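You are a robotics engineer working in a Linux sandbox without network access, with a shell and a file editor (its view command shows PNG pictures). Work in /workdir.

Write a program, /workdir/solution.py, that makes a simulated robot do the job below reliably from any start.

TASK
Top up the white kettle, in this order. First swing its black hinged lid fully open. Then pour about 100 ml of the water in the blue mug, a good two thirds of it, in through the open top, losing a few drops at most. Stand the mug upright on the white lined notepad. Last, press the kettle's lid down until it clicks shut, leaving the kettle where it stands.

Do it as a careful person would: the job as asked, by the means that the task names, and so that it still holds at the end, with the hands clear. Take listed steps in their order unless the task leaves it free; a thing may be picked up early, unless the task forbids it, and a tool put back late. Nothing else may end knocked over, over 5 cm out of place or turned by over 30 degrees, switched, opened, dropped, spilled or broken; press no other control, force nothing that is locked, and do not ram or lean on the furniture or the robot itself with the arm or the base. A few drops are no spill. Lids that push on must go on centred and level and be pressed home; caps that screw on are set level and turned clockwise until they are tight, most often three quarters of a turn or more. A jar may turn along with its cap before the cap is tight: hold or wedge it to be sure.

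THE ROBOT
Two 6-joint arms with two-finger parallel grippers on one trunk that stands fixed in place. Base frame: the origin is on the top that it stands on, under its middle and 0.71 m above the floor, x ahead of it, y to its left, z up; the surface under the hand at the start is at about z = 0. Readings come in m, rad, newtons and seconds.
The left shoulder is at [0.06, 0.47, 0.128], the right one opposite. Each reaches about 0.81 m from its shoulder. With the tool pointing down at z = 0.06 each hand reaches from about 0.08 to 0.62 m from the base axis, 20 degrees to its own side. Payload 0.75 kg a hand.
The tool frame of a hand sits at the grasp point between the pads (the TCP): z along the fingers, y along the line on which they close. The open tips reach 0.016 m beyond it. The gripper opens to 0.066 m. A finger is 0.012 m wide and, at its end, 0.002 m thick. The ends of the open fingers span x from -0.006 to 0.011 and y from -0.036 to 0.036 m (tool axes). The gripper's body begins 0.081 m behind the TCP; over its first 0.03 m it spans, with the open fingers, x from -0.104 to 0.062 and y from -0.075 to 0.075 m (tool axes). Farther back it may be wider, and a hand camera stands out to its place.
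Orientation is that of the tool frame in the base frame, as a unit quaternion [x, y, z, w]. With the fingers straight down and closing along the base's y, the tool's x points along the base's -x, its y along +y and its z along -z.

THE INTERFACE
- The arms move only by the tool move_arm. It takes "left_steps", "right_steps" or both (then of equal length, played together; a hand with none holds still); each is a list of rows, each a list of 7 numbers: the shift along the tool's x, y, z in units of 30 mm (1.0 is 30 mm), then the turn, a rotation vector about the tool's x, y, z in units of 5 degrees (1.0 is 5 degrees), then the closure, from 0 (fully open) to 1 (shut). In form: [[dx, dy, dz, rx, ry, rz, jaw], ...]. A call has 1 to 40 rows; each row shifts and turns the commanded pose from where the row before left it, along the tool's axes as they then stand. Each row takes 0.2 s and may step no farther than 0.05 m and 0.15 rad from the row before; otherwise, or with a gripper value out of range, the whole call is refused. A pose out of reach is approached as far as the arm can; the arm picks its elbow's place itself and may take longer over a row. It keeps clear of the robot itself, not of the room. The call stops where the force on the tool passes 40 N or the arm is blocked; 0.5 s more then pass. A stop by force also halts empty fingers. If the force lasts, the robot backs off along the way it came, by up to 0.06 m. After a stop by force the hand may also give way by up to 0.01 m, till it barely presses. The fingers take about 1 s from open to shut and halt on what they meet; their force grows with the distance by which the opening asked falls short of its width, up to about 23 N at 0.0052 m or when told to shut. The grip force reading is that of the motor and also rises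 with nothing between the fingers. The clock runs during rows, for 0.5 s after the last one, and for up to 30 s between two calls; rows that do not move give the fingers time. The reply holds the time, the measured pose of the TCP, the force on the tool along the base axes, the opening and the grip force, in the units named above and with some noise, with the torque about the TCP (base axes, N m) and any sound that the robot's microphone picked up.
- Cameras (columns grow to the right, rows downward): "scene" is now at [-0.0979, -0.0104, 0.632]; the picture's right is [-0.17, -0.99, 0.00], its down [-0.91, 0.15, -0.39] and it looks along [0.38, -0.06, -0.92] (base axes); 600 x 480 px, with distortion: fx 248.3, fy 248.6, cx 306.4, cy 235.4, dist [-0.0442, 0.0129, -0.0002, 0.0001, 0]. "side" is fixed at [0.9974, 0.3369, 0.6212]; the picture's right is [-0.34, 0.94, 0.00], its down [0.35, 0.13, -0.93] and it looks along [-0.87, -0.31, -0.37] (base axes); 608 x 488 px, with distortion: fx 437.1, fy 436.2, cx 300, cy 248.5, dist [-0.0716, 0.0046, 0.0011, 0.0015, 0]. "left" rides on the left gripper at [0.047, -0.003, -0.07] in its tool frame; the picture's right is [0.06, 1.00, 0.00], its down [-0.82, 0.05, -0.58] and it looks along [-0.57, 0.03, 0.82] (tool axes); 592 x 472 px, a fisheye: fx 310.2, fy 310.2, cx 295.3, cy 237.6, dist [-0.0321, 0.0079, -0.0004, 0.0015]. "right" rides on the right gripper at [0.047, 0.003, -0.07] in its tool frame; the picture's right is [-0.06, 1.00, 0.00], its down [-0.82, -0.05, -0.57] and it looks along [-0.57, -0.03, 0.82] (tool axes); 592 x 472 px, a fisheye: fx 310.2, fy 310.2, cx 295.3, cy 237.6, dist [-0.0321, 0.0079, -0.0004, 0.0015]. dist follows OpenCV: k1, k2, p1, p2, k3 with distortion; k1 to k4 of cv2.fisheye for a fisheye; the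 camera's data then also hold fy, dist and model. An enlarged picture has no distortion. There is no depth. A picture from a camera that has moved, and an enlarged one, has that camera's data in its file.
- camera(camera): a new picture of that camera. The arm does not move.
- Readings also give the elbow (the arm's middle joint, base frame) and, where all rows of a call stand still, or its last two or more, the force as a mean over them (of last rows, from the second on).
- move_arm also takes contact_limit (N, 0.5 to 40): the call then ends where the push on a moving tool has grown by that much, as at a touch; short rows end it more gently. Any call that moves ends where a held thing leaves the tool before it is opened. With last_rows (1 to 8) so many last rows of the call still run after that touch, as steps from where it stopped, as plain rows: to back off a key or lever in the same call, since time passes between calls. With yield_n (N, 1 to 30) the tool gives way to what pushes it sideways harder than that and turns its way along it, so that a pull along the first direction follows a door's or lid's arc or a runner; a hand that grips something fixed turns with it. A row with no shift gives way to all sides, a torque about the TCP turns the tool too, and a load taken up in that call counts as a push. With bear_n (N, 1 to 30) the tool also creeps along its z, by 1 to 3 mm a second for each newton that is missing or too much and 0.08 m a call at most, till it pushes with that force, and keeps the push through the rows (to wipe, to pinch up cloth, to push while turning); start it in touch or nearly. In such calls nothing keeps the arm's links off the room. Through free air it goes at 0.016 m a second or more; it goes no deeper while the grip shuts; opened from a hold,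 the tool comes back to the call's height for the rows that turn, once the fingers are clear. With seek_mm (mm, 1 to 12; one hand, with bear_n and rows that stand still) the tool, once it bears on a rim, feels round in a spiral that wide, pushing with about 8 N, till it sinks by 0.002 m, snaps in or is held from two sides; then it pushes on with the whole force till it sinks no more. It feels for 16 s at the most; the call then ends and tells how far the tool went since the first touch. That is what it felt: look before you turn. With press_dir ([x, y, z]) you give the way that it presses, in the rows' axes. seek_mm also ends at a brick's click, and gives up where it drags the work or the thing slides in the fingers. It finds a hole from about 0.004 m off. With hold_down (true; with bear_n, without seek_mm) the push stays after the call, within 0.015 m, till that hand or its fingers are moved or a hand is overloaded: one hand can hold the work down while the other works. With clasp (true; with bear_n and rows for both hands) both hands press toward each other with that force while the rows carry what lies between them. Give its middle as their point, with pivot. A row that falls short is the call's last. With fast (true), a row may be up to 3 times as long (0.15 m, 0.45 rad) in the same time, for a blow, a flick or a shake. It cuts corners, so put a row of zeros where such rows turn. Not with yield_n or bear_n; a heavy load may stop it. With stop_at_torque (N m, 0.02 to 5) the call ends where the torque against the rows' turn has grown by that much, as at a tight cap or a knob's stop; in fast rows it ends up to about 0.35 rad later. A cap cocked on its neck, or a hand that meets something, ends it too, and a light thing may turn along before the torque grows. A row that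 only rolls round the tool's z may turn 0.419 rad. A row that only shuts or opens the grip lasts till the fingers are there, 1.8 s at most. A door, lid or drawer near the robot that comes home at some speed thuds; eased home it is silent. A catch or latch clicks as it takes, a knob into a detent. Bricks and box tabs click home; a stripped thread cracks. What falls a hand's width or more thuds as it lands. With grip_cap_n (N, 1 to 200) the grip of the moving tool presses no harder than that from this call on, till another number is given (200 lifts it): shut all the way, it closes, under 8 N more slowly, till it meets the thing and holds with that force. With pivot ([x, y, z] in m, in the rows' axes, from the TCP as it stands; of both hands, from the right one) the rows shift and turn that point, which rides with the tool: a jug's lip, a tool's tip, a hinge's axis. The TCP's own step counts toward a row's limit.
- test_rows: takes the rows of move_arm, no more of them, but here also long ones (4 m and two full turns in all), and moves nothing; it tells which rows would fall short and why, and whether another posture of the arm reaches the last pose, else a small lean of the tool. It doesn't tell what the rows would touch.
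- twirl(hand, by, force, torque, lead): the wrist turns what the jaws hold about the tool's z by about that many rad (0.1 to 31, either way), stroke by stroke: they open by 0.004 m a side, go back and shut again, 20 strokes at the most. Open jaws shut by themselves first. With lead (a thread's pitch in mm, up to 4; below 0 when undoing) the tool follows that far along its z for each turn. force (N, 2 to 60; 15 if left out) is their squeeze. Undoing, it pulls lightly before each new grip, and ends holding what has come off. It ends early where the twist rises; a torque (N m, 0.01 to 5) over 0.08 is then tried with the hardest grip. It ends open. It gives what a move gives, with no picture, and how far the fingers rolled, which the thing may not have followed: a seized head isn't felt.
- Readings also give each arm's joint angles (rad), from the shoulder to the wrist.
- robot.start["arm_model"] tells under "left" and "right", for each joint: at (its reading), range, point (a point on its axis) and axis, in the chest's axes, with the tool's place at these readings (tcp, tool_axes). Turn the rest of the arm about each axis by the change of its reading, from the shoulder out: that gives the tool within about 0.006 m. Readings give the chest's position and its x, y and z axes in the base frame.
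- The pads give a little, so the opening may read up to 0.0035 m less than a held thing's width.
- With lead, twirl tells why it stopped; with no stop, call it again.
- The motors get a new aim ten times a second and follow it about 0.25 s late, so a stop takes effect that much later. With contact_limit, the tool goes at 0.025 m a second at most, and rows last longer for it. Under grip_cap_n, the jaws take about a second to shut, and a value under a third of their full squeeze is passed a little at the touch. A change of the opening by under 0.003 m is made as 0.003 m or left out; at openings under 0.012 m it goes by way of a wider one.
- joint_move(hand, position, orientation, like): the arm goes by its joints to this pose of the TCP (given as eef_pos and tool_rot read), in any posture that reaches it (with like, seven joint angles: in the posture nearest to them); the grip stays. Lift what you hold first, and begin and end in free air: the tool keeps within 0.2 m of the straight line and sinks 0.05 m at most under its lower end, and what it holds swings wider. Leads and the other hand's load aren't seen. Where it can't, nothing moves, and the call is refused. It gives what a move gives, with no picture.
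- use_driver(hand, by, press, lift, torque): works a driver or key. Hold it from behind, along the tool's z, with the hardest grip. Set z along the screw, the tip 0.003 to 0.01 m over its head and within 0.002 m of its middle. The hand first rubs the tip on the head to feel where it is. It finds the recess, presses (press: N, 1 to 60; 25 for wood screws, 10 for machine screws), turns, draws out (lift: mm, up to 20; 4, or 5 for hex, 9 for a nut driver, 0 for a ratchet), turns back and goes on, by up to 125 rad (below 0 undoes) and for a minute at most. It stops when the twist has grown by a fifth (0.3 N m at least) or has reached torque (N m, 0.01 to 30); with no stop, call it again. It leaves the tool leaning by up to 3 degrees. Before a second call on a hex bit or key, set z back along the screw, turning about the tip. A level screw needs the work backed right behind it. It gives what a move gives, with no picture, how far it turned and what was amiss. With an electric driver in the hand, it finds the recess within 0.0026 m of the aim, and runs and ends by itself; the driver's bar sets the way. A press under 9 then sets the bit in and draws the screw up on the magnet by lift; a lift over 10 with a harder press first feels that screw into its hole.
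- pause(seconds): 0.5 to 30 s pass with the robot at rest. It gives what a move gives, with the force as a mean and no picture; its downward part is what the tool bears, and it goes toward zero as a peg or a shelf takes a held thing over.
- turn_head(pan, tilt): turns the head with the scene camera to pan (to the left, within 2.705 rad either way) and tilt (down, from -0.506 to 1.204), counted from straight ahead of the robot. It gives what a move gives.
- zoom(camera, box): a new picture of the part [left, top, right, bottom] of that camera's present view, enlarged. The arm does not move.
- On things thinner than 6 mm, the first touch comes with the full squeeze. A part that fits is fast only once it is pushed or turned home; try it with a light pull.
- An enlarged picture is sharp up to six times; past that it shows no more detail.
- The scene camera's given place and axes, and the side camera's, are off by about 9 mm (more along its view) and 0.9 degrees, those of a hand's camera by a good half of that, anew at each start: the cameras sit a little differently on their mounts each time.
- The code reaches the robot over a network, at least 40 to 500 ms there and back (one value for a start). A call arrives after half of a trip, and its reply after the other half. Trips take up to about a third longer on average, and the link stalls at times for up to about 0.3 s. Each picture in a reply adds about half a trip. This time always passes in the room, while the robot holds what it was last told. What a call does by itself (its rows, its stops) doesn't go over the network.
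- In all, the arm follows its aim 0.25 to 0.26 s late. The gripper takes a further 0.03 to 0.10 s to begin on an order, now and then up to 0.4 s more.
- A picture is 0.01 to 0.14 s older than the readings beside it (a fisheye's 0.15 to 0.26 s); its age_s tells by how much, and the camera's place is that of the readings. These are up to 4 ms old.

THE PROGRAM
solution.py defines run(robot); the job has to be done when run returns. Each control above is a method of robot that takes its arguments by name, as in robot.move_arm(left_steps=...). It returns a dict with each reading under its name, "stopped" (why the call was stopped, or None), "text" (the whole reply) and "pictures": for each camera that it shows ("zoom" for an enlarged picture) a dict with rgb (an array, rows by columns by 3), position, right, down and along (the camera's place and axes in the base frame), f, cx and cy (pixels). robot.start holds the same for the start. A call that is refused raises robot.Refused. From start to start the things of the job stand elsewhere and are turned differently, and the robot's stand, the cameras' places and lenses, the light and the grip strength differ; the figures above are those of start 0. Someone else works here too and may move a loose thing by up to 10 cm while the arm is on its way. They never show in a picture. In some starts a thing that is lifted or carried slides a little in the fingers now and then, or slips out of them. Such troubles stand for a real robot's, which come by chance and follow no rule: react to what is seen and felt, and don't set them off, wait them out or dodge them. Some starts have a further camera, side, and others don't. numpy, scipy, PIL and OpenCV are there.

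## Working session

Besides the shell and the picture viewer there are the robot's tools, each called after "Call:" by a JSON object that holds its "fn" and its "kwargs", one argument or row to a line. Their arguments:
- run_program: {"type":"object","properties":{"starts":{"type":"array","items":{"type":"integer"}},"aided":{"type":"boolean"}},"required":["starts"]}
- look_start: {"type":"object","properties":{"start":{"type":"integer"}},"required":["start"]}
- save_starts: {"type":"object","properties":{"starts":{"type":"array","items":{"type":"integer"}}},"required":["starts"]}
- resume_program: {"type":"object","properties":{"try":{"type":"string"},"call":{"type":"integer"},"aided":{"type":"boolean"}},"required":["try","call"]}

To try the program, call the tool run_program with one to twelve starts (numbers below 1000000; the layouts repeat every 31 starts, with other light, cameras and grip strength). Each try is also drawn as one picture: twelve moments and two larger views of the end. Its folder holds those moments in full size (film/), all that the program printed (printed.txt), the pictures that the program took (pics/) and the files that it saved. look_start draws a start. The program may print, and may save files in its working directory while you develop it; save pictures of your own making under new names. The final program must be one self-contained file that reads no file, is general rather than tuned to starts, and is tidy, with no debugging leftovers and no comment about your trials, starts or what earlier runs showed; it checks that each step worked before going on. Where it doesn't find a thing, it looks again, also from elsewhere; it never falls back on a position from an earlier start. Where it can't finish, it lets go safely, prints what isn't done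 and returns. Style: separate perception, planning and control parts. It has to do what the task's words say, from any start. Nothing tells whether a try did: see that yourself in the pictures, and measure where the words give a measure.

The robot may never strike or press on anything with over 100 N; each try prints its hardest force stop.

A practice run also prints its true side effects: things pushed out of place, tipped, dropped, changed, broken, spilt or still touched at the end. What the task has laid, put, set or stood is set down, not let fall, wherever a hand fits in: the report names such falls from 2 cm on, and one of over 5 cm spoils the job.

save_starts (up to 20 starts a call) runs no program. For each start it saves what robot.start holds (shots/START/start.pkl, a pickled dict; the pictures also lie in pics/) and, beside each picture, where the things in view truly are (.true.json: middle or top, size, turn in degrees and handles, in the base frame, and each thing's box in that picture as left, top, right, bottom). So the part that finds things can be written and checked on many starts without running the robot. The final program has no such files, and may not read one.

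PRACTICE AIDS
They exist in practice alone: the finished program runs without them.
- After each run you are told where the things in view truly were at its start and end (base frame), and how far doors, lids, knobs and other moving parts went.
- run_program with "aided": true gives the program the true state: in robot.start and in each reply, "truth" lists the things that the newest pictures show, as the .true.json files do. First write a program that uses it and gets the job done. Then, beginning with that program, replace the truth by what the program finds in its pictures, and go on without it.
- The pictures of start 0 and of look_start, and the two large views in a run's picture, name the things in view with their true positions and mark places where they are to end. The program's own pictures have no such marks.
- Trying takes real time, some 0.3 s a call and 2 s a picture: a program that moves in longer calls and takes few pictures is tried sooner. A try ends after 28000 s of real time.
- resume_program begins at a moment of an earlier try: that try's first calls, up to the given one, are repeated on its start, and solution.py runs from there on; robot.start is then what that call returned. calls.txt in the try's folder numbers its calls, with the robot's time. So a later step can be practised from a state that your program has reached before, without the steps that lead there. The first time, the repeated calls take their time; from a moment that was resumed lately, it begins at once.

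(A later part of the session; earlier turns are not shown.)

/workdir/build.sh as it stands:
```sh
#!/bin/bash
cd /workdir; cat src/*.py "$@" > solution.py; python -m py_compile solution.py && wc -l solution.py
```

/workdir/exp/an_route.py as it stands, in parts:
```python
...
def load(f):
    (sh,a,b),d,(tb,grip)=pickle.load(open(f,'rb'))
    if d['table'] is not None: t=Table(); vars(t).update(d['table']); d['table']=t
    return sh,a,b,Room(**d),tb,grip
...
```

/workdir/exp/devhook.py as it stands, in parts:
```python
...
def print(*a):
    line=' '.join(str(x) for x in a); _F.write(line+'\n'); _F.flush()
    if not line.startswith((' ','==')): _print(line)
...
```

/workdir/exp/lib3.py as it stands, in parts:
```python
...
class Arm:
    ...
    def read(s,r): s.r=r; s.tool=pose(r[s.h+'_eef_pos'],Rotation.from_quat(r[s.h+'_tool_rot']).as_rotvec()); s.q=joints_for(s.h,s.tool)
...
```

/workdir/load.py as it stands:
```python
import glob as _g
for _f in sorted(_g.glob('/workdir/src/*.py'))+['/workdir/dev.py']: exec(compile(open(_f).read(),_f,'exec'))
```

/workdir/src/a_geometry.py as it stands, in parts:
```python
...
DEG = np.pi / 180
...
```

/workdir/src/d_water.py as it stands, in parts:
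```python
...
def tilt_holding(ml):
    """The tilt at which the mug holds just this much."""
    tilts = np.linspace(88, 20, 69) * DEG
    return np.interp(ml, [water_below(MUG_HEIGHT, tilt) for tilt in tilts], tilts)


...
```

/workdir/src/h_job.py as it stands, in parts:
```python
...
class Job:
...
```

View /workdir/runs/035_start138/film.png

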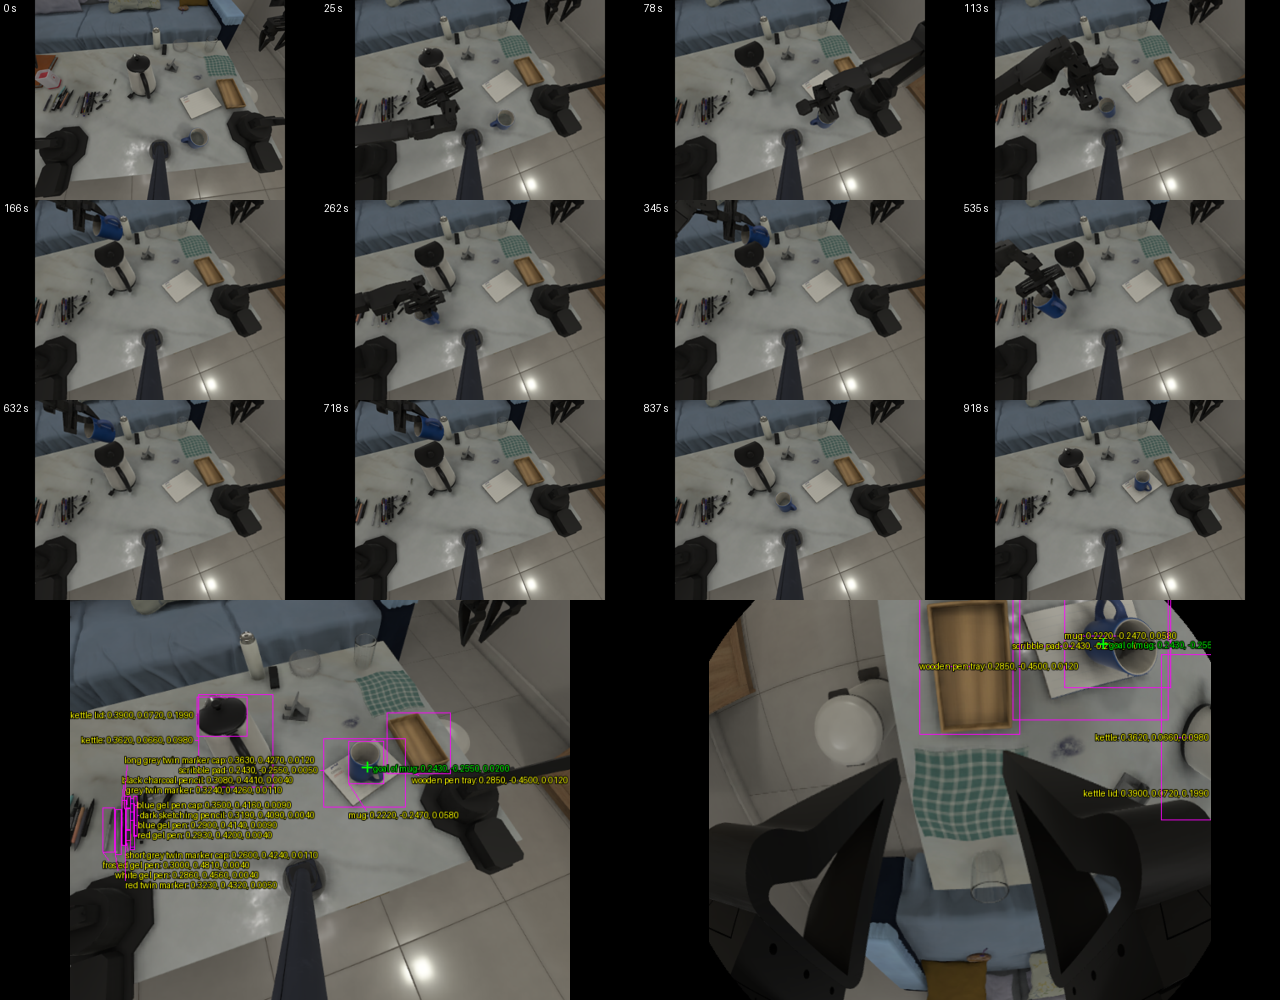

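```bash
cd /workdir && ls runs/035_start138 runs/035_start138/pics | head -40; ls runs/035_start138/pics | wc -l; sed -n 75,135p runs/035_start138/calls.txt | cut -c1-150; cat exp/devhook.py; cat src/d_water.py
```

```text
runs/035_start138:
calls.txt
film
film.png
pics
printed.txt
solution.py

runs/035_start138/pics:
000_left.json
000_left.png
000_right.json
000_right.png
000_scene.json
000_scene.png
000_side.json
000_side.png
002_scene.json
002_scene.png
003_zoom.json
003_zoom.png
006_scene.json
006_scene.png
007_zoom.json
007_zoom.png
009_scene.json
009_scene.png
010_zoom.json
010_zoom.png
011_scene.json
011_scene.png
014_left.json
014_left.png
016_left.json
016_left.png
019_left.json
019_left.png
021_left.json
021_left.png
030_left.json
290
75 153.9 s move_arm
76 156.5 s move_arm
77 156.6 s camera
78 160.7 s move_arm
79 162.1 s move_arm
80 163.5 s move_arm
81 165.5 s move_arm
82 174.4 s move_arm
83 175.8 s move_arm
84 176.0 s camera
85 185.3 s move_arm
86 186.8 s move_arm
87 186.9 s zoom
88 187.5 s camera
89 191.8 s move_arm
90 193.4 s move_arm
91 195.0 s move_arm
92 196.6 s move_arm
93 199.7 s move_arm
94 202.3 s move_arm
95 202.4 s camera
96 206.5 s move_arm
97 207.9 s move_arm
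98 209.0 s move_arm
99 210.7 s move_arm
100 219.7 s move_arm
101 221.7 s move_arm
102 221.8 s camera
103 230.2 s move_arm
104 230.3 s zoom
105 230.9 s camera
106 235.3 s move_arm
107 238.1 s move_arm
108 240.8 s move_arm
109 240.9 s camera
110 245.0 s move_arm
111 246.4 s move_arm
112 248.1 s move_arm
113 250.1 s move_arm
114 259.9 s move_arm
115 261.7 s move_arm
116 261.8 s camera
117 271.1 s move_arm
118 273.0 s move_arm
119 273.1 s zoom
120 273.7 s camera
121 277.9 s move_arm
122 280.8 s move_arm
123 283.4 s move_arm
124 283.5 s camera
125 287.6 s move_arm
126 289.1 s move_arm
127 290.5 s move_arm
128 292.5 s move_arm
129 292.6 s zoom
130 293.1 s zoom
131 293.4 s camera
132 302.5 s move_arm
133 309.9 s move_arm
134 310.0 s camera
135 312.9 s move_arm


# ---------------- development hook ----------------
import time as _time, pickle as _pickle
_print=print; _F=open('log.txt','w')
def print(*a):
    line=' '.join(str(x) for x in a); _F.write(line+'\n'); _F.flush()
    if not line.startswith((' ','==')): _print(line)
_LOG=[]; _T={}; _CLOCK=[0]; np.set_printoptions(suppress=True,linewidth=200)
def _fmt(d): return np.round(np.r_[d[:3]*1000,np.degrees(d[3:])],1)
class _Proxy:
    def __init__(s,r): s._r=r; s.start=r.start; s.Refused=r.Refused; s.n=0
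    def __getattr__(s,k):
        def f(**kw):
            r=getattr(s._r,k)(**kw); s.n+=1; _CLOCK[0]=r.get('clock',_CLOCK[0]); _T['n']=s.n
            if r.get('pictures'): _T['truth']={t['name']:t for t in r.get('truth') or []}; _T['pic']=list(r['pictures'].values())[0]
            if 'left_contact_force' in r: _T['force']={h:r[h+'_contact_force'] for h in HANDS}
            for l in r['text'].splitlines():
                if l.startswith('heard') or 'short' in l or 'stopped' in l: print('     !',s.n,l[:200])
            return r
        return f
def _wrap(cls,name,post):
    f=getattr(cls,name)
    def g(s,*a,**k):
        out=f(s,*a,**k); post(s,out,*a,**k); return out
    setattr(cls,name,g)
def _obs(S,ok,view,name):
    f=_T['fit']; T=_T.get('truth',{}); o=''; P=S.place(name)
    t=T.get({'pad':'scribble pad'}.get(name,name))
    if t:
        o=f"err {np.round((carry(P,{'mug':[0.019,0,0.0475],'kettle':[0.028,0,0.098],'pad':[0,0,0.005]}[name])-t['centre'])*1000,1)} tilt {tilt_of(P)/DEG:.1f}/{t['tilt']}"
        if name=='kettle' and 'kettle lid' in T: o+=f" yaw {wrap(bearing(P[:3,0])-t['yaw']*DEG)/DEG:.1f} lid {T['kettle lid']['now']} at {t['centre'][:2]} {t['yaw']}"
    if name=='mug' and S.holder: g=S.grip(); o+=f" grip r{radius_of(g[:3,3])*1000:.1f} z{g[2,3]*1000:.1f} lean{(np.pi-tilt_of(g))/DEG:.1f}"
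    print(f"  {_T.get('n',0)} t{_CLOCK[0]:.0f} {view.name} {name} {'ok' if ok else 'NO'} {f.share:.2f} n{f.count} h{f.handle_share if f.handle_share is None else round(f.handle_share,2)} {o}")
    _LOG.append(dict(n=_T.get('n',0),cam=view.name,name=name,ok=ok,pose=view.pose,place=P,fit=f.pose,lid=S.lid,hidden=np.packbits(view.hidden>0),pic={k:v for k,v in _T.get('pic',{}).items()},truth=T,holder=S.holder,gap=dict(S.gap)))
_wrap(Survey,'observe',_obs)
_wrap(Survey,'fit',lambda S,out,*a:_T.update(fit=out[0]))
def _mv(A,out,way,pace,touching=False):
    d=difference(tool_at(A.shoulder,np.reshape(way,(-1,6))[-1]),A.tool)
    if VERBOSE or np.linalg.norm(d[:3])>0.008: print(f"    {_T['n']} mv {A.hand[0]} {np.ravel(pace)[0]} {'T' if touching else ''} {_fmt(d)}")
_wrap(Arm,'move',_mv)
_MOVES=[]; _CK={}
def _mk_send(f):
    def g(A,rows,**o):
        aims=[A.aim]
        for r in rows[::-1]: aims.append(aims[-1]@inverse(pose(r[:3]*0.03,r[3:6]*5*DEG)))
        before=A.survey.read[A.hand].copy(); ok=False
        try: f(A,rows,**o); ok=True
        finally: _MOVES.append(dict(n=_T['n'],hand=A.hand,aims=joints_for(SHOULDER[A.hand],np.array(aims[::-1])),before=before,after=A.survey.read[A.hand].copy(),ok=ok,mug=A.holds_mug,gap=A.survey.gap[A.hand],touch=_T.get('touch',False),water=_T['job'].water,grip=A.survey.grip() if A.holds_mug else None,force=_T.get('force',{}).get(A.hand)))
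    return g
Arm.send=_mk_send(Arm.send)
def _mk_move(f):
    def g(A,way,pace,touching=False):
        _T['touch']=touching; return f(A,way,pace,touching)
    return g
Arm.move=_mk_move(Arm.move)
def _checkpoint(job,name):
    _CK[_T.get('n',0)]=copy.deepcopy(dict(name=name,survey={k:v for k,v in vars(job.survey).items() if k!='last'},arms={h:{k:v for k,v in vars(a).items() if k not in('robot','survey')} for h,a in job.arms.items()},job={k:v for k,v in vars(job).items() if k not in('survey','eyes','arms','table','mishaps')},table=vars(job.table)))
def _resume(robot,run,n):
    import glob
    ck=_pickle.load(open(glob.glob(f'/workdir/runs/{run}/ck.pkl')[0],'rb'))[n]; robot.n=n; _T['n']=n
    job=Job.__new__(Job); job.mishaps=(Hitch,robot.Refused); vars(job).update(ck['job']); job.survey=Survey.__new__(Survey); vars(job.survey).update(ck['survey']); job.arms={}; job.table=Table(); vars(job.table).update(ck['table'])
    for h,v in ck['arms'].items(): a=job.arms[h]=Arm.__new__(Arm); vars(a).update(v,robot=robot,survey=job.survey)
    job.eyes=Eyes.__new__(Eyes); vars(job.eyes).update(robot=robot,survey=job.survey); job.eyes.look('scene'); _T['job']=job
    return job
_wrap(Arm,'set_fingers',lambda A,out,*a,**k:print('    fingers',A.hand,a,out))
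for _n in ('water_seen','lid_angle_seen'):
    def _mk(f,n):
        def g(*a):
            o=f(*a); print('   ',n,o if n[0]=='w' or o is None else o/DEG); return o
        return g
    globals()[_n]=_mk(globals()[_n],_n)
def _announce(name):
    f=getattr(Job,name)
    def g(s,*a,**k):
        extra=''; _T['job']=s; _checkpoint(s,name)
        if name=='swing_lid': extra=str({k:round(v/DEG) for k,v in vars(a[1]).items()})
        if name=='tip': p=a[1]; extra=f'lip {wrap(p.lip)/DEG:.0f} askew {wrap(p.lip-bearing(s.survey.grip()[:3,3])-np.pi)/DEG:.0f} way {p.way/DEG:.0f} {p.short} {p.aside} to {a[2]/DEG:.1f}'
        print(f"== {name} @{_T.get('n',0)} {a[0].hand if a and isinstance(a[0],Arm) else ''} {extra} cpu {_time.process_time():.0f}"); o=f(s,*a,**k)
        if name=='tip': print('   reached',round(s.tipped_to/DEG,2),'holds',round(water_below(MUG_HEIGHT,s.tipped_to),1))
        return o
    g.__name__=name; setattr(Job,name,g)
for _n in 'take_stock open_lid pour_water stand_mug shut_lid take_mug pass_mug set_down tip swing_lid let_go carry_mug gauge free_hands'.split(): _announce(_n)
_run=run
VERBOSE=True
def run(robot):
    try: _run(_Proxy(robot))
    finally:
        print('clock',_CLOCK[0],'cpu',_time.process_time()); _pickle.dump(_LOG,open('log.pkl','wb')); _pickle.dump(_MOVES,open('moves.pkl','wb')); _pickle.dump(_CK,open('ck.pkl','wb'))
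# =====================================================================================
# Perception: the water in the mug, the lid's angle and bare spots on the table
# =====================================================================================

MUG_FLOOR = 0.007


def bore(height):
    """The mug's inner radius."""
    return 0.0328 + 0.022 * height


def water_below(level, tilt=0.0):
    """The ml under a plane that meets the mug's wall at this level on the side that it tilts to."""
    heights = np.linspace(MUG_FLOOR, level, 200)
    radius = bore(heights)
    chord = np.clip((bore(level) - (level - heights) / np.tan(tilt + 1e-9)) / radius, -1, 1)
    return 1e6 * (level - MUG_FLOOR) * np.mean(radius**2 * (np.arccos(chord) - chord * np.sqrt(1 - chord**2)))


def tilt_holding(ml):
    """The tilt at which the mug holds just this much."""
    tilts = np.linspace(88, 20, 69) * DEG
    return np.interp(ml, [water_below(MUG_HEIGHT, tilt) for tilt in tilts], tilts)


def water_seen(view, mug):
    """The ml in a nearly upright mug, or None. Its inner wall looks bluer under the waterline."""
    eye, up = carry(inverse(mug), view.eye), mug[2, :3]
    out = heading(bearing(eye) + np.pi + np.linspace(-1.2, 1.2, 90))
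    levels = np.arange(MUG_FLOOR, 0.072, 0.00025)[:, None]
    heights = levels - bore(levels) * (out @ up) / up[2]
    wall = bore(heights)[..., None] * out + heights[..., None] * Z
    pixels = view.project(carry(mug, wall))
    through = wall + (eye - wall) * ((MUG_HEIGHT - heights) / (eye[2] - heights))[..., None]
    shown = view.shows(pixels) & (radius_of(through) < 0.033)
    blue, reach = uniform_filter1d(sample(view.channels[BLUE], pixels), 8, axis=0), 6
    both = shown[: -2 * reach] & shown[2 * reach:]
    steps = (np.clip(blue[: -2 * reach] - blue[2 * reach:], -1, 1) * both).sum(1) / (both.sum(1) + 3)
    best = np.argmax(steps)
    if steps[best] < 0.08:
        return None
    weights = np.maximum(steps - 0.6 * steps[best], 0) * (np.abs(np.arange(len(steps)) - best) < 2 * reach)
    return water_below(np.average(levels[reach:-reach, 0], weights=weights))


def lid_angle_seen(views, kettle, supposed):
    """The angle at which the lid stands, 0 if it is down, or None if the pictures do not tell.

    A raised lid's outline is sought only beside the kettle's top and handle, which are black either way."""
    for view in views:
        for hull in kettle_hulls(0.0)[1:]:
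            view.hide(carry(kettle, hull))
    angles, agreement, counts = np.arange(60, 88, 2) * DEG, [], []
    for angle in angles:
        shape = kettle_shape(angle, body=False)
        step, shown = np.hstack([steps_across(view, edges_for(view, shape, kettle), kettle, 0.002) for view in views])
        agreement.append(step @ shown / (shown.sum() + 5) * (1 + 0.15 * (abs(angle - supposed) < DEG)))
        counts.append(shown.sum())
    if max(agreement) > 0.45:
        return angles[np.argmax(agreement)]
    return 0.0 if min(counts[-4:]) >= 12 and max(agreement) < 0.25 else None


class Table:
    """A map of where the table has been seen to be bare."""

    CELL = 0.005
    POINTS = np.arange(-0.12, 0.62, CELL)[:, None, None] * X + np.arange(-0.6, 0.6, CELL)[:, None] * Y

    def __init__(self):
        self.bare = np.zeros(self.POINTS.shape[:2], bool)
        self.margins = np.zeros(self.bare.shape)

    def learn(self, view, mug, pad):
        """Clutter is darker than the top round it, or of another hue. Hidden parts stay as they were known."""
        pixels = view.project(self.POINTS)
        shown, departures = view.shows(pixels), []
        for image in view.channels:
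            values = sample(image, pixels)
            values = np.where(shown, values - np.median(values[shown]), 0)
            usual = cv2.medianBlur((128 + 20 * values).clip(0, 255).astype(np.uint8), 51) / 20 - 6.4
            departures.append(values - usual.clip(-1, 1))
        self.bare = np.where(shown, np.abs(departures[BLUE]) + np.maximum(departures[DARK], 0) < 1.3, self.bare)
        self.bare |= (np.abs(carry(inverse(pad), self.POINTS)[..., :2]) < PAD_SIZE[:2] / 2 + 0.015).all(-1)
        for way in ([] if mug is None else [0.04 * Z, (view.eye - self.POINTS) * 0.08 / view.eye[2]]):
            self.bare |= from_mug(carry(inverse(mug), self.POINTS + way)) < 0.022
        self.margins = self.CELL * distance_transform_edt(np.pad(self.bare, 1))[1:-1, 1:-1]

    def margin(self, points):
        """How far the bare top reaches round the spots under these points."""
        cells = np.rint((points - self.POINTS[0, 0])[..., :2] / self.CELL).astype(int)
        cells = cells.clip(0, np.subtract(self.bare.shape, 1))
        return self.margins[cells[..., 0], cells[..., 1]]
```

```bash
cd /workdir && cat tile.py mont.py | head -40; ls runs/035_start138/pics/*left.png | sed 's/.*\///; s/_left.png//' | tr '\n' ' '; cat runs/035_start138/printed.txt
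```

```text
import cv2,sys,numpy as np,os
def tile(files,out,cols=3,w=600,h=480,gamma=0.75):
    ims=[]
    for f in files:
        im=cv2.imread(f) if isinstance(f,str) else f
        s=min(w/im.shape[1],h/im.shape[0]); im=cv2.resize(im,None,fx=s,fy=s,interpolation=cv2.INTER_AREA if s<1 else cv2.INTER_CUBIC)
        im=(255*(im/255.)**gamma).astype(np.uint8)
        c=np.zeros((h,w,3),np.uint8); c[:im.shape[0],:im.shape[1]]=im[:h,:w]
        if isinstance(f,str): cv2.putText(c,os.path.basename(f)[:-4],(5,16),0,0.5,(0,255,255),1)
        ims.append(c)
    while len(ims)%cols: ims.append(np.zeros_like(ims[0]))
    cv2.imwrite(out,np.vstack([np.hstack(ims[i:i+cols]) for i in range(0,len(ims),cols)]))
if __name__=='__main__':
    cols=int(sys.argv[1]); w=int(sys.argv[2])
    tile(sys.argv[3:],'view/t.png',cols,w,int(w*0.8))
import cv2,os,sys,numpy as np
ss=sorted(map(int,os.listdir('shots')))
for k in range(0,len(ss),9):
    ims=[]
    for s in ss[k:k+9]:
        im=cv2.imread(f'shots/{s}/pics/000_scene.png')
        im=cv2.resize(im,(600,480))[:400]
        cv2.putText(im,str(s),(5,25),0,0.9,(0,255,255),2)
        ims.append(im)
    while len(ims)<9: ims.append(np.zeros_like(ims[0]))
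    cv2.imwrite(f'view/m{k//9}.png',np.vstack([np.hstack(ims[i:i+3]) for i in (0,3,6)]))
000 014 016 019 021 030 068 071 075 077 082 083 085 090 096 105 110 118 127 130 135 144 148 153 165 167 171 178 186 188 193 198 206 211 216 224 229 233 243 245 250 254 262 264 268 274 280 283 289 296 301 305 314 318 323 331 340 347 350 352 354 356 364 368 372 374 376 380 381 384 386 394 397 429 431 433 441 pour_water: too little water has left the mug
pour_water: too little water has left the mug
pour_water: too little water has left the mug
pour_water: the lid is no longer open
poured about 115 of 139 ml
Done.
```

```bash
cd /workdir/runs/035_start138/pics && cd /workdir && P=runs/035_start138/pics; python tile.py 4 400 $P/085_left.png $P/090_left.png $P/096_left.png $P/105_left.png $P/110_left.png $P/118_left.png $P/127_left.png $P/135_left.png $P/148_left.png $P/350_left.png $P/374_left.png $P/380_left.png
```

```text
(no output)
```

View /workdir/view/t.png

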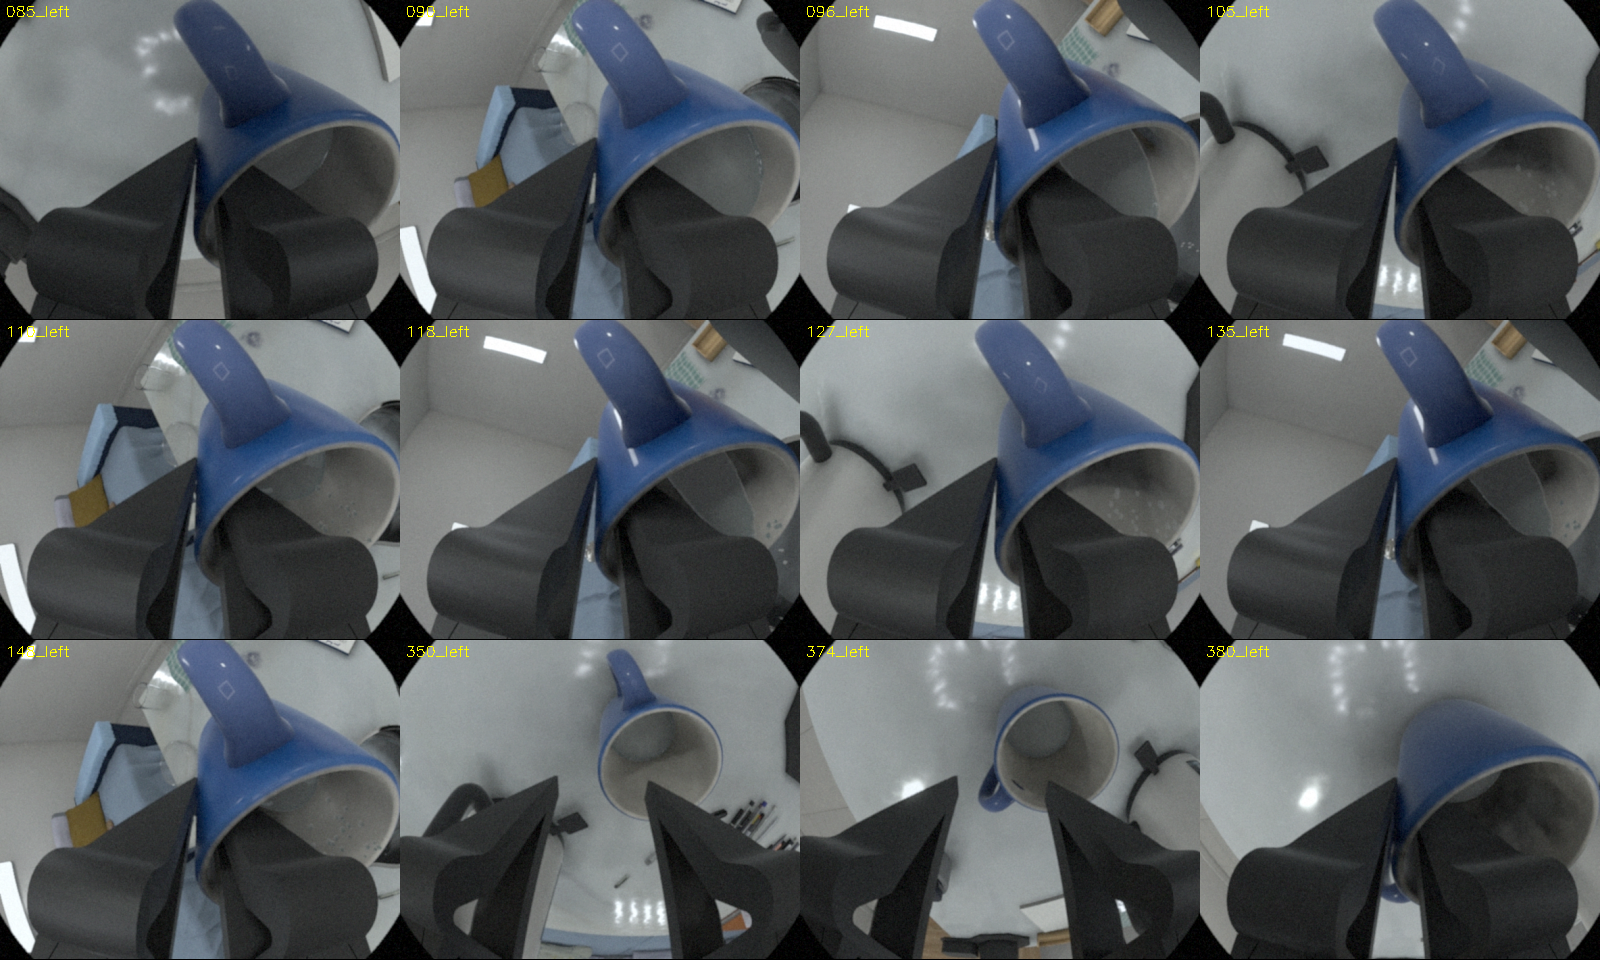

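```bash
cd /workdir && cat > exp/stop_early.py <<'EOF'
_tip0=Job.tip; _NT=[0]
def _tip1(s,*a):
    _NT[0]+=1
    if _NT[0]>2: raise SystemExit
    return _tip0(s,*a)
Job.tip=_tip1
_run1=run
def run(robot):
    try: _run1(robot)
    except SystemExit: pass
EOF
./build.sh exp/devhook.py exp/stop_early.py; cat exp/t_gauge.py; cat dev.py; cat src/c_camera.py | sed -n 1,90p
```

```text
2069 solution.py
exec(open('load.py').read())
import re
ims=[]
for r in sys.argv[1:]:
    L=pickle.load(open(f'runs/{r}/log.pkl','rb')); lines=open(f'runs/{r}/log.txt').read().splitlines()
    for i,l in enumerate(lines):
        if 'water_seen' in l:
            n=int(lines[i-1].split()[0]); e=[e for e in L if e['n']==n][-1]
            v=View(e['pic']); v.pose=e['pose']; v.hidden=np.unpackbits(e['hidden'])[:v.hidden.size].reshape(v.hidden.shape).astype(np.float32)
            w=water_seen(v,e['place']); lv=np.interp(w or 0,[water_below(z) for z in np.arange(0.008,0.07,0.001)],np.arange(0.008,0.07,0.001))
            ring=carry(e['place'],bore(lv)*heading(all_round(40))+lv*Z)
            v.hidden*=0.0; v.rgb=np.clip(v.rgb.astype(np.float32)*1.8,0,255).astype(np.uint8)
            im=draw(v,[ring],scale=2); c=(v.project(carry(e['place'],0.07*Z))*2).astype(int); im=im[max(c[1]-260,0):c[1]+140,max(c[0]-280,0):c[0]+280].copy()
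            cv2.putText(im,f'{r[4:]} {n} {w:.0f}',(5,22),0,0.7,(0,255,0),2); ims.append(im)
grid(ims,4,480,aspect=0.72)
import json,pickle,glob,os,sys,time
def pic(path):
    p=json.load(open(path[:-4]+'.json')); p['rgb']=cv2.imread(path)[...,::-1].copy(); return p
def draw(v,items,scale=1,gamma=0.7,text=None):
    im=(255*(v.rgb[...,::-1]/255.)**gamma).astype(np.uint8); im[v.hidden>0,2]=np.minimum(im[v.hidden>0,2].astype(int)+35,255); im=cv2.resize(im,None,fx=scale,fy=scale,interpolation=cv2.INTER_CUBIC)
    for i,P in enumerate(items):
        if isinstance(P,tuple): P=carry(P[1],edges_for(v,*P).point)
        uv=v.project(P) if np.shape(P)[-1]==3 else P
        for u in (np.reshape(uv,(-1,2))+0.5)*scale-0.5:
            if np.all(np.abs(u)<5000): cv2.circle(im,(int(u[0]*16),int(u[1]*16)),18,[(0,255,255),(0,0,255),(0,255,0),(255,0,255),(255,255,0)][i%5],-1,cv2.LINE_AA,4)
    if text: cv2.putText(im,text,(5,22),0,0.7,(0,255,0),2)
    return im
def grid(ims,cols=3,w=600,out='view/t.png',aspect=0.8):
    h=int(w*aspect); o=[]
    for im in ims:
        s=min(w/im.shape[1],h/im.shape[0]); im=cv2.resize(im,None,fx=s,fy=s,interpolation=cv2.INTER_AREA); c=np.zeros((h,w,3),np.uint8); c[:im.shape[0],:im.shape[1]]=im[:h,:w]; o.append(c)
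    while len(o)%cols: o.append(0*o[0])
    cv2.imwrite(out,np.vstack([np.hstack(o[i:i+cols]) for i in range(0,len(o),cols)]))
def mug_truth(t):
    a=np.radians(t['yaw']); c=np.array(t['centre'])-0.019*heading(a); return pose([c[0],c[1],max(0,t['foot_top_z'][0])],Z*a)
def kettle_truth(T):
    L=T['kettle lid']; k=T['kettle']; a=np.radians(k['yaw'])
    c=(np.array(L['pivot'])-0.0585*heading(a)+np.array(k['centre'])-0.028*heading(a))/2
    return pose([c[0],c[1],0],Z*a)
def pad_truth(t): return pose([t['centre'][0],t['centre'][1],0],Z*np.radians(t['yaw']))
def shot_truth(s):
    T={}
    for f in glob.glob(f'shots/{s}/pics/*.true.json'):
        for t in json.load(open(f))['things']: T.setdefault(t['name'],t)
    return T
def fmt(d): return np.round(np.r_[d[:3]*1000,np.degrees(d[3:])],1)
np.set_printoptions(suppress=True,linewidth=200)
STARTS=[s for s in range(34) if s not in (3,8,29)]
def scatter(x,y,c=None,mark=None,title='',w=500,h=380):
    im=np.full((h,w,3),255,np.uint8); x0,x1,y0,y1=min(x),max(x),min(y),max(y); x1+=1e-9; y1+=1e-9
    P=lambda a,b:(int(40+(a-x0)/(x1-x0)*(w-55)),int(h-25-(b-y0)/(y1-y0)*(h-50)))
    for t in np.linspace(0,1,5):
        a,b=x0+t*(x1-x0),y0+t*(y1-y0); cv2.putText(im,f'{a:.3g}',(P(a,y0)[0]-18,h-6),0,0.4,(0,0,0)); cv2.putText(im,f'{b:.2g}',(0,P(x0,b)[1]),0,0.4,(0,0,0))
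    if y0<0<y1: cv2.line(im,P(x0,0),P(x1,0),(200,200,200))
    for i in range(len(x)):
        k=0 if c is None else float(np.clip(c[i],-1,1)); col=(int(128-127*k),int(160*(1-abs(k))),int(128+127*k))
        cv2.drawMarker(im,P(x[i],y[i]),col,cv2.MARKER_TILTED_CROSS,8,1) if mark is not None and mark[i] else cv2.circle(im,P(x[i],y[i]),2,col,-1)
    cv2.putText(im,title,(50,15),0,0.5,(0,0,0)); return im
# =====================================================================================
# Perception: cameras, and fitting the outline of a known shape to a picture
# =====================================================================================

BLUE, DARK = 0, 1  # the picture channels in which edges are sought


class View:
    """A picture together with its camera."""

    def __init__(self, picture):
        self.rgb = picture["rgb"]
        self.size = np.array(self.rgb.shape[1::-1])
        axes = np.stack([picture["right"], picture["down"], picture["along"]], 1)
        self.pose = pose(picture["position"], Rotation.from_matrix(axes).as_rotvec())
        self.focal = np.array([picture["f"], picture.get("fy", picture["f"])])
        self.centre = np.array([picture["cx"], picture["cy"]])
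        self.dist = picture.get("dist")
        self.fisheye = picture.get("model") == "fisheye"
        self.uncover()
        smooth = cv2.GaussianBlur(self.rgb.astype(np.float32), (0, 0), 0.8)
        red, blue = smooth[..., 0], smooth[..., 2]
        grey = smooth.mean(2)
        self.channels = [(blue - red) / (blue + red + 20) / 0.12,
                         -grey / np.float32(0.17 * np.percentile(grey, 85) + 1)]

    @property
    def eye(self):
        return self.pose[:3, 3]

    def project(self, points):
        local = (np.asarray(points, float) - self.eye) @ self.pose[:3, :3]
        k = self.dist
        if self.fisheye:
            r = radius_of(local) + 1e-9
            a = np.arctan2(r, local[..., 2])
            gain = a * np.polyval([k[3], k[2], k[1], k[0], 1], a * a) / r
            return local[..., :2] * gain[..., None] * self.focal + self.centre
        flat = local[..., :2] / np.maximum(local[..., 2:], 1e-3)
        if k is not None:
            x, y = flat[..., 0], flat[..., 1]
            r2 = np.minimum(x * x + y * y, 4.0)
            gain = np.polyval([k[4], k[1], k[0], 1], r2)
            flat = np.stack([x * gain + 2 * k[2] * x * y + k[3] * (r2 + 2 * x * x),
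                             y * gain + 2 * k[3] * x * y + k[2] * (r2 + 2 * y * y)], -1)
        return flat * self.focal + self.centre

    def uncover(self):
        """Marks nothing as hidden but a fisheye's blind corners."""
        rows, columns = np.indices(self.rgb.shape[:2])
        corners = np.hypot(columns - self.centre[0], rows - self.centre[1]) > self.focal[0]
        self.hidden = (corners & self.fisheye).astype(np.float32)

    def hide(self, points):
        """Marks the convex hull of the points as blocking the sight."""
        points = points[carry(inverse(self.pose), points)[:, 2] > (-0.05 if self.fisheye else 0.01)]
        if len(points) < 3:
            return
        hull = cv2.convexHull(np.clip(self.project(points), -3000, 3000).astype(np.int32))
        cv2.fillConvexPoly(self.hidden, hull, 1)
        cv2.polylines(self.hidden, [hull], True, 1, 7)

    def hide_balls(self, spheres):
        ring = heading(np.arange(12) * 30 * DEG) @ self.pose[:3, :3].T
        for sphere in spheres:
            self.hide(sphere[:3] + 1.15 * sphere[3] * ring)

    def shows(self, pixels, margin=3):
        inside = ((pixels > margin) & (pixels < self.size - 1 - margin)).all(-1)
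        return inside & (sample(self.hidden, pixels) < 0.5)

    def values(self, channel, pixels):
        """Channel values at pixels; the last axis but one runs along the channel numbers."""
        out = np.zeros(pixels.shape[:-1], np.float32)
        for number, image in enumerate(self.channels):
            mine = channel == number
            if mine.any():
                out[..., mine] = sample(image, pixels[..., mine, :])
        return out


def sample(image, pixels):
    grid = np.clip(pixels, -1e4, 1e4).astype(np.float32).reshape(-1, pixels.shape[-2], 2)
    out = cv2.remap(image, grid[..., 0], grid[..., 1], cv2.INTER_LINEAR, borderMode=cv2.BORDER_REPLICATE)
    return out.reshape(pixels.shape[:-1] + image.shape[2:])


class Edges:
    """Points on the edges that a thing shows to an eye, in the thing's own frame.
```

Call:
{"fn": "run_program", "kwargs": {
  "starts": [138],
  "aided": true
}}

```text
start 138: the program ran to its end; ended at 214 s after 97 calls; force stops 0; side effects: mug is still touched; picture: runs/036_start138/film.png
truly, at the start (base frame, m): kettle lid middle [0.392, 0.072, 0.199], turned to -0.0 degrees (shut 0.0, open 82.0); mug middle [0.032, -0.156, 0.048], turned 92.0 degrees; kettle middle [0.365, 0.065, 0.098], turned -164.0 degrees; scribble pad middle [0.243, -0.255, 0.005], turned -72.0 degrees; grey twin marker middle [0.324, 0.426, 0.011], turned -88.0 degrees; wooden pen tray middle [0.285, -0.45, 0.012], turned 0.0 degrees; short grey twin marker cap middle [0.26, 0.424, 0.011], turned 92.0 degrees; frosted gel pen middle [0.3, 0.481, 0.004], turned -97.0 degrees; blue gel pen middle [0.29, 0.414, 0.009], turned -89.0 degrees; white gel pen middle [0.286, 0.456, 0.004], turned -90.0 degrees;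 long grey twin marker cap middle [0.363, 0.427, 0.012], turned -88.0 degrees; black charcoal pencil middle [0.308, 0.441, 0.004], turned -88.0 degrees; red twin marker middle [0.323, 0.432, 0.005], turned -88.0 degrees; white gel pen cap middle [0.34, 0.456, 0.004], turned -90.0 degrees; blue gel pen cap middle [0.35, 0.416, 0.009], turned -89.0 degrees; red gel pen middle [0.293, 0.42, 0.004], turned -88.0 degrees
truly, at the end (base frame, m): kettle lid middle [0.344, 0.058, 0.256], turned to 81.8 degrees (shut 0.0, open 82.0); mug middle [0.229, 0.232, 0.086], turned -26.0 degrees; kettle middle [0.364, 0.065, 0.098], turned -165.0 degrees; scribble pad middle [0.243, -0.255, 0.005], turned -72.0 degrees; kettle switch middle [0.316, 0.151, 0.022], turned to 0.0 degrees (shut 0.0, open 14.0); rollerball cap middle [0.304, 0.308, 0.005], turned 12.0 degrees; clipped twin-tip pen cap middle [0.313, 0.322, 0.005], turned -158.0 degrees; thick marker cap middle [0.342, 0.313, 0.007], turned -125.0 degrees; frosted gel pen cap middle [0.369, 0.287, 0.004], turned -102.0 degrees; short black twin marker cap middle [0.258, 0.382, 0.004], turned 90.0 degrees; short double marker cap middle [0.308, 0.366, 0.004], turned 123.0 degrees; peach gel pen cap middle [0.357, 0.344, 0.005], turned -170.0 degrees; black twin marker middle [0.322, 0.382, 0.004], turned -90.0 degrees; black gel pen middle [0.298, 0.392, 0.004], turned -90.0 degrees; short fine liner cap middle [0.256, 0.401, 0.004], turned 90.0 degrees; black fine liner middle [0.321, 0.401, 0.004], turned -90.0 degrees
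truly, parts that move: kettle lid turns from 0 (shut) to 82 (open) degrees: -0 at the start, -0 to 82 on the way, 81.8 at the end; kettle switch turns from 0 (shut) to 14 (open) degrees: -0 at the start, -0 to -0 on the way, 0 at the end; right table drawer slides from 0 (shut) to 280 (open) mm: 0 at the start, 0 to 0 on the way, 0 at the end
clock 213.9 cpu 35.481231508
```

```bash
cd /workdir && grep -v " mv " runs/036_start138/log.txt | sed -n '/== take_mug @[5-9]/,$p' | cut -c1-150; python exp/t_gauge.py 036_start138
```

```text
== take_mug @55 left  cpu 25
  58 t117 left mug ok 0.94 n116 h1.0 err [-7.7 11.8 -0.5] tilt 0.0/0
  60 t122 left mug ok 0.89 n169 h0.86 err [-7.2 12.5 -0.5] tilt 0.0/0
  62 t124 left mug ok 0.92 n167 h0.85 err [-7.  12.5 -0.5] tilt 0.0/0
    fingers left (0,) 0.0051
  66 t129 left mug ok 0.91 n67 h1.0 err [-6.2 11.6  0.8] tilt 0.5/1 grip r35.6 z66.9 lean0.3
== gauge @66 left  cpu 30
  67 t129 left mug ok 0.93 n67 h1.0 err [-6.3 11.6  0.7] tilt 0.6/1 grip r35.7 z67.0 lean0.2
    water_seen 138.36658461028105
== tip @67 left lip 107 askew -30 way 270 0.0 0.02 to 78.4 cpu 30
== carry_mug @67 left  cpu 30
  69 t133 left mug ok 0.91 n70 h1.0 err [-5.6 11.6  0.9] tilt 0.6/1 grip r35.7 z67.2 lean0.5
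  72 t146 scene kettle ok 0.76 n119 h0.88 err [-8.  14.4 -0. ] tilt 0.0/0 yaw 2.0 lid 81.7 at [0.364, 0.065] -165.0
    lid_angle_seen 82.0
  73 t146 left mug ok 0.97 n73 h1.0 err [-8.8 16.  -0.4] tilt 48.4/49 grip r35.7 z66.9 lean0.5
  77 t157 left mug ok 0.93 n69 h1.0 err [-9.2 16.3 -0.6] tilt 79.0/79 grip r35.7 z66.9 lean0.7
   reached 79.02 holds 21.5
== gauge @81 left  cpu 32
== carry_mug @81 left  cpu 32
  84 t176 left mug ok 0.93 n71 h1.0 err [-11.5  11.4   0. ] tilt 0.5/1 grip r35.7 z67.3 lean1.1
    water_seen 155.75385897175798
== tip @84 left lip 105 askew -30 way 270 -0.01 0.02 to 82.4 cpu 33
== carry_mug @84 left  cpu 33
  86 t186 scene kettle ok 0.81 n124 h0.88 err [-8.8 14.5 -0. ] tilt 0.0/0 yaw 1.8 lid 81.8 at [0.364, 0.065] -165.0
    lid_angle_seen 82.0
  87 t186 left mug ok 0.92 n70 h1.0 err [-9.8 16.1 -1.6] tilt 45.1/46 grip r35.8 z67.3 lean1.2
  91 t197 left mug ok 0.89 n68 h1.0 err [-9.6 15.5 -1.8] tilt 82.9/83 grip r35.8 z67.3 lean1.5
   reached 82.89 holds 10.1
== gauge @95 left  cpu 35
== carry_mug @95 left  cpu 35
  97 t214 left mug ok 0.94 n75 h1.0 err [-11.9  11.2  -0. ] tilt 0.1/1 grip r35.9 z67.7 lean1.8
    water_seen 129.76081198057383
clock 213.9 cpu 35.481231508
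```

View /workdir/view/t.png

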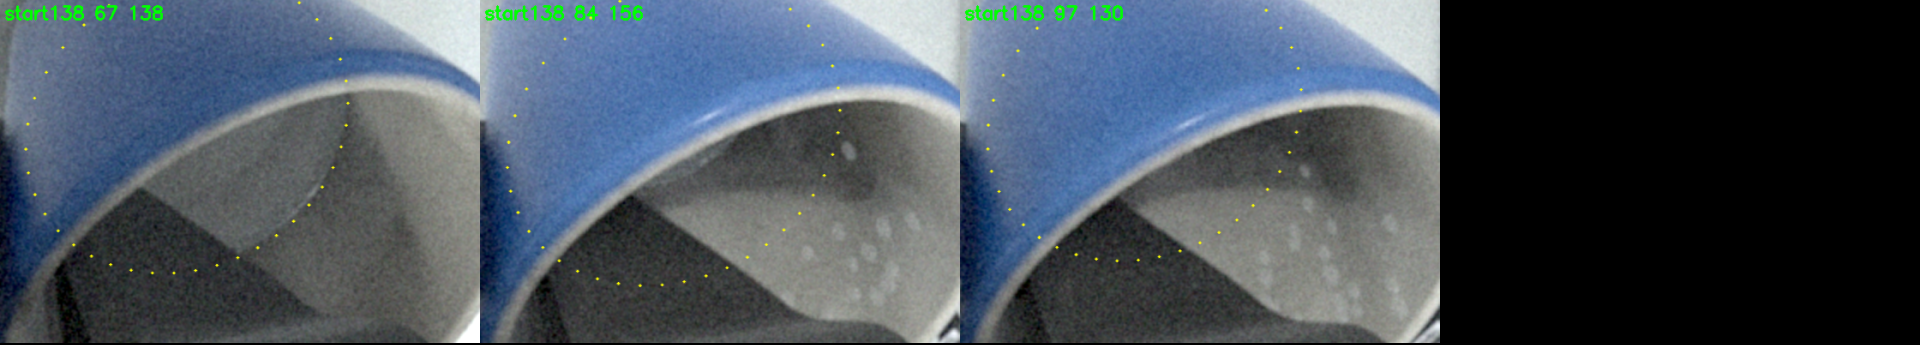

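```bash
cd /workdir && cat > exp/t_gauge2.py <<'EOF'
exec(open('load.py').read())
import re
D=[]
for d in sorted(glob.glob('runs/*/log.pkl')):
    r=d.split('/')[1]
    if int(r[:3])<17: continue
    try: L=pickle.load(open(d,'rb')); lines=open(f'runs/{r}/log.txt').read().splitlines()
    except Exception as e: print(r,e); continue
    reached=None
    for i,l in enumerate(lines):
        if 'reached' in l: reached=float(l.split()[1])
        if 'water_seen' in l:
            try: n=int(lines[i-1].split()[0]); e=[e for e in L if e['n']==n][-1]
            except Exception: continue
            w=l.split()[-1]
            D.append(dict(run=r,n=n,reached=reached,w=None if w=='None' else float(w),pic=e['pic'],pose=e['pose'],hidden=e['hidden'],place=e['place']))
pickle.dump(D,open('exp/gauges.pkl','wb')); print(len(D))
for d in D:
    if d['reached']: print(d['run'],d['n'],d['reached'],d['w'] and round(d['w']),'lag',d['w'] and round(d['reached']-tilt_holding(d['w'])/DEG,1),end=' | ')
print(); print(sorted(round(d['w'] or 0) for d in D if not d['reached']))
EOF
python exp/t_gauge2.py
```

```text
129
017_start1 84 78.51 36 lag 3.5 | 017_start15 56 79.59 29 lag 2.6 | 017_start18 74 79.24 34 lag 3.8 | 017_start21 59 78.47 41 lag 4.7 | 017_start6 60 79.75 35 lag 4.5 | 019_start10 58 79.0 34 lag 3.6 | 019_start2 81 78.59 41 lag 4.8 | 019_start4 56 79.77 34 lag 4.2 | 019_start5 60 78.67 33 lag 3.0 | 019_start7 58 78.76 35 lag 3.6 | 019_start9 80 79.06 35 lag 3.9 | 020_start10 58 78.78 37 lag 4.0 | 020_start11 58 78.61 39 lag 4.3 | 020_start12 58 79.21 31 lag 3.0 | 020_start13 54 79.36 33 lag 3.6 | 020_start16 80 79.57 33 lag 3.9 | 020_start19 83 78.95 30 lag 2.3 | 020_start21 99 83.7 17 lag 3.2 | 021_start14 84 79.22 31 lag 2.8 | 021_start17 61 78.27 39 lag 4.1 | 021_start2 83 79.01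 36 lag 3.9 | 021_start20 59 79.51 33 lag 3.7 | 021_start21 84 77.31 48 lag 5.2 | 022_start22 59 78.35 41 lag 4.6 | 022_start23 55 79.19 34 lag 3.7 | 022_start24 60 78.69 35 lag 3.5 | 022_start25 58 79.32 32 lag 3.3 | 022_start26 82 79.52 34 lag 4.0 | 022_start27 56 78.35 36 lag 3.5 | 022_start28 84 79.54 34 lag 3.9 | 022_start30 60 78.7 33 lag 3.0 | 023_start31 58 78.67 37 lag 4.0 | 023_start32 84 79.21 37 lag 4.4 | 023_start35 59 79.03 35 lag 3.8 | 023_start36 61 79.01 36 lag 4.1 | 023_start37 59 78.58 34 lag 3.2 | 023_start38 60 79.19 35 lag 4.0 | 023_start40 83 79.09 33 lag 3.2 | 023_start46 62 79.15 37 lag 4.4 | 023_start49 61 78.66 36 lag 3.6 | 023_start59 84 79.58 35 lag 4.3 | 024_start31 71 79.13 33 lag 3.4 | 024_start35 81 79.12 34 lag 3.5 | 024_start36 95 78.68 35 lag 3.4 | 024_start37 59 78.63 38 lag 4.2 | 024_start38 68 78.62 39 lag 4.3 | 024_start46 69 78.77 39 lag 4.7 | 024_start49 71 78.68 36 lag 3.6 | 032_start125 82 78.67 33 lag 2.8 | 032_start126 84 79.38 34 lag 3.8 | 034_start100 59 78.7 36 lag 3.8 | 034_start115 60 79.37 36 lag 4.3 | 034_start125 88 79.86 35 lag 4.5 | 034_start126 89 80.21 33 lag 4.6 | 034_start128 57 79.94 29 lag 3.1 | 034_start37 59 74.91 77 lag 9.1 | 034_start37 72 82.11 58 lag 12.3 | 034_start37 85 82.36 52 lag 11.2 | 034_start37 104 82.1 49 lag 10.3 | 034_start37 117 82.53 54 lag 12.0 | 034_start37 131 82.18 46 lag 9.6 | 036_start138 84 79.02 156 lag 27.3 | 036_start138 97 82.89 130 lag 26.7 | 
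[116, 132, 134, 134, 135, 135, 135, 135, 135, 135, 135, 135, 135, 135, 135, 135, 136, 136, 136, 136, 136, 136, 136, 136, 136, 136, 136, 136, 136, 136, 136, 136, 136, 136, 136, 136, 136, 136, 136, 137, 137, 137, 137, 137, 137, 137, 137, 137, 137, 137, 137, 138, 138, 138, 138, 138, 138, 139, 139, 139, 139, 139, 139, 140, 140, 142]
```

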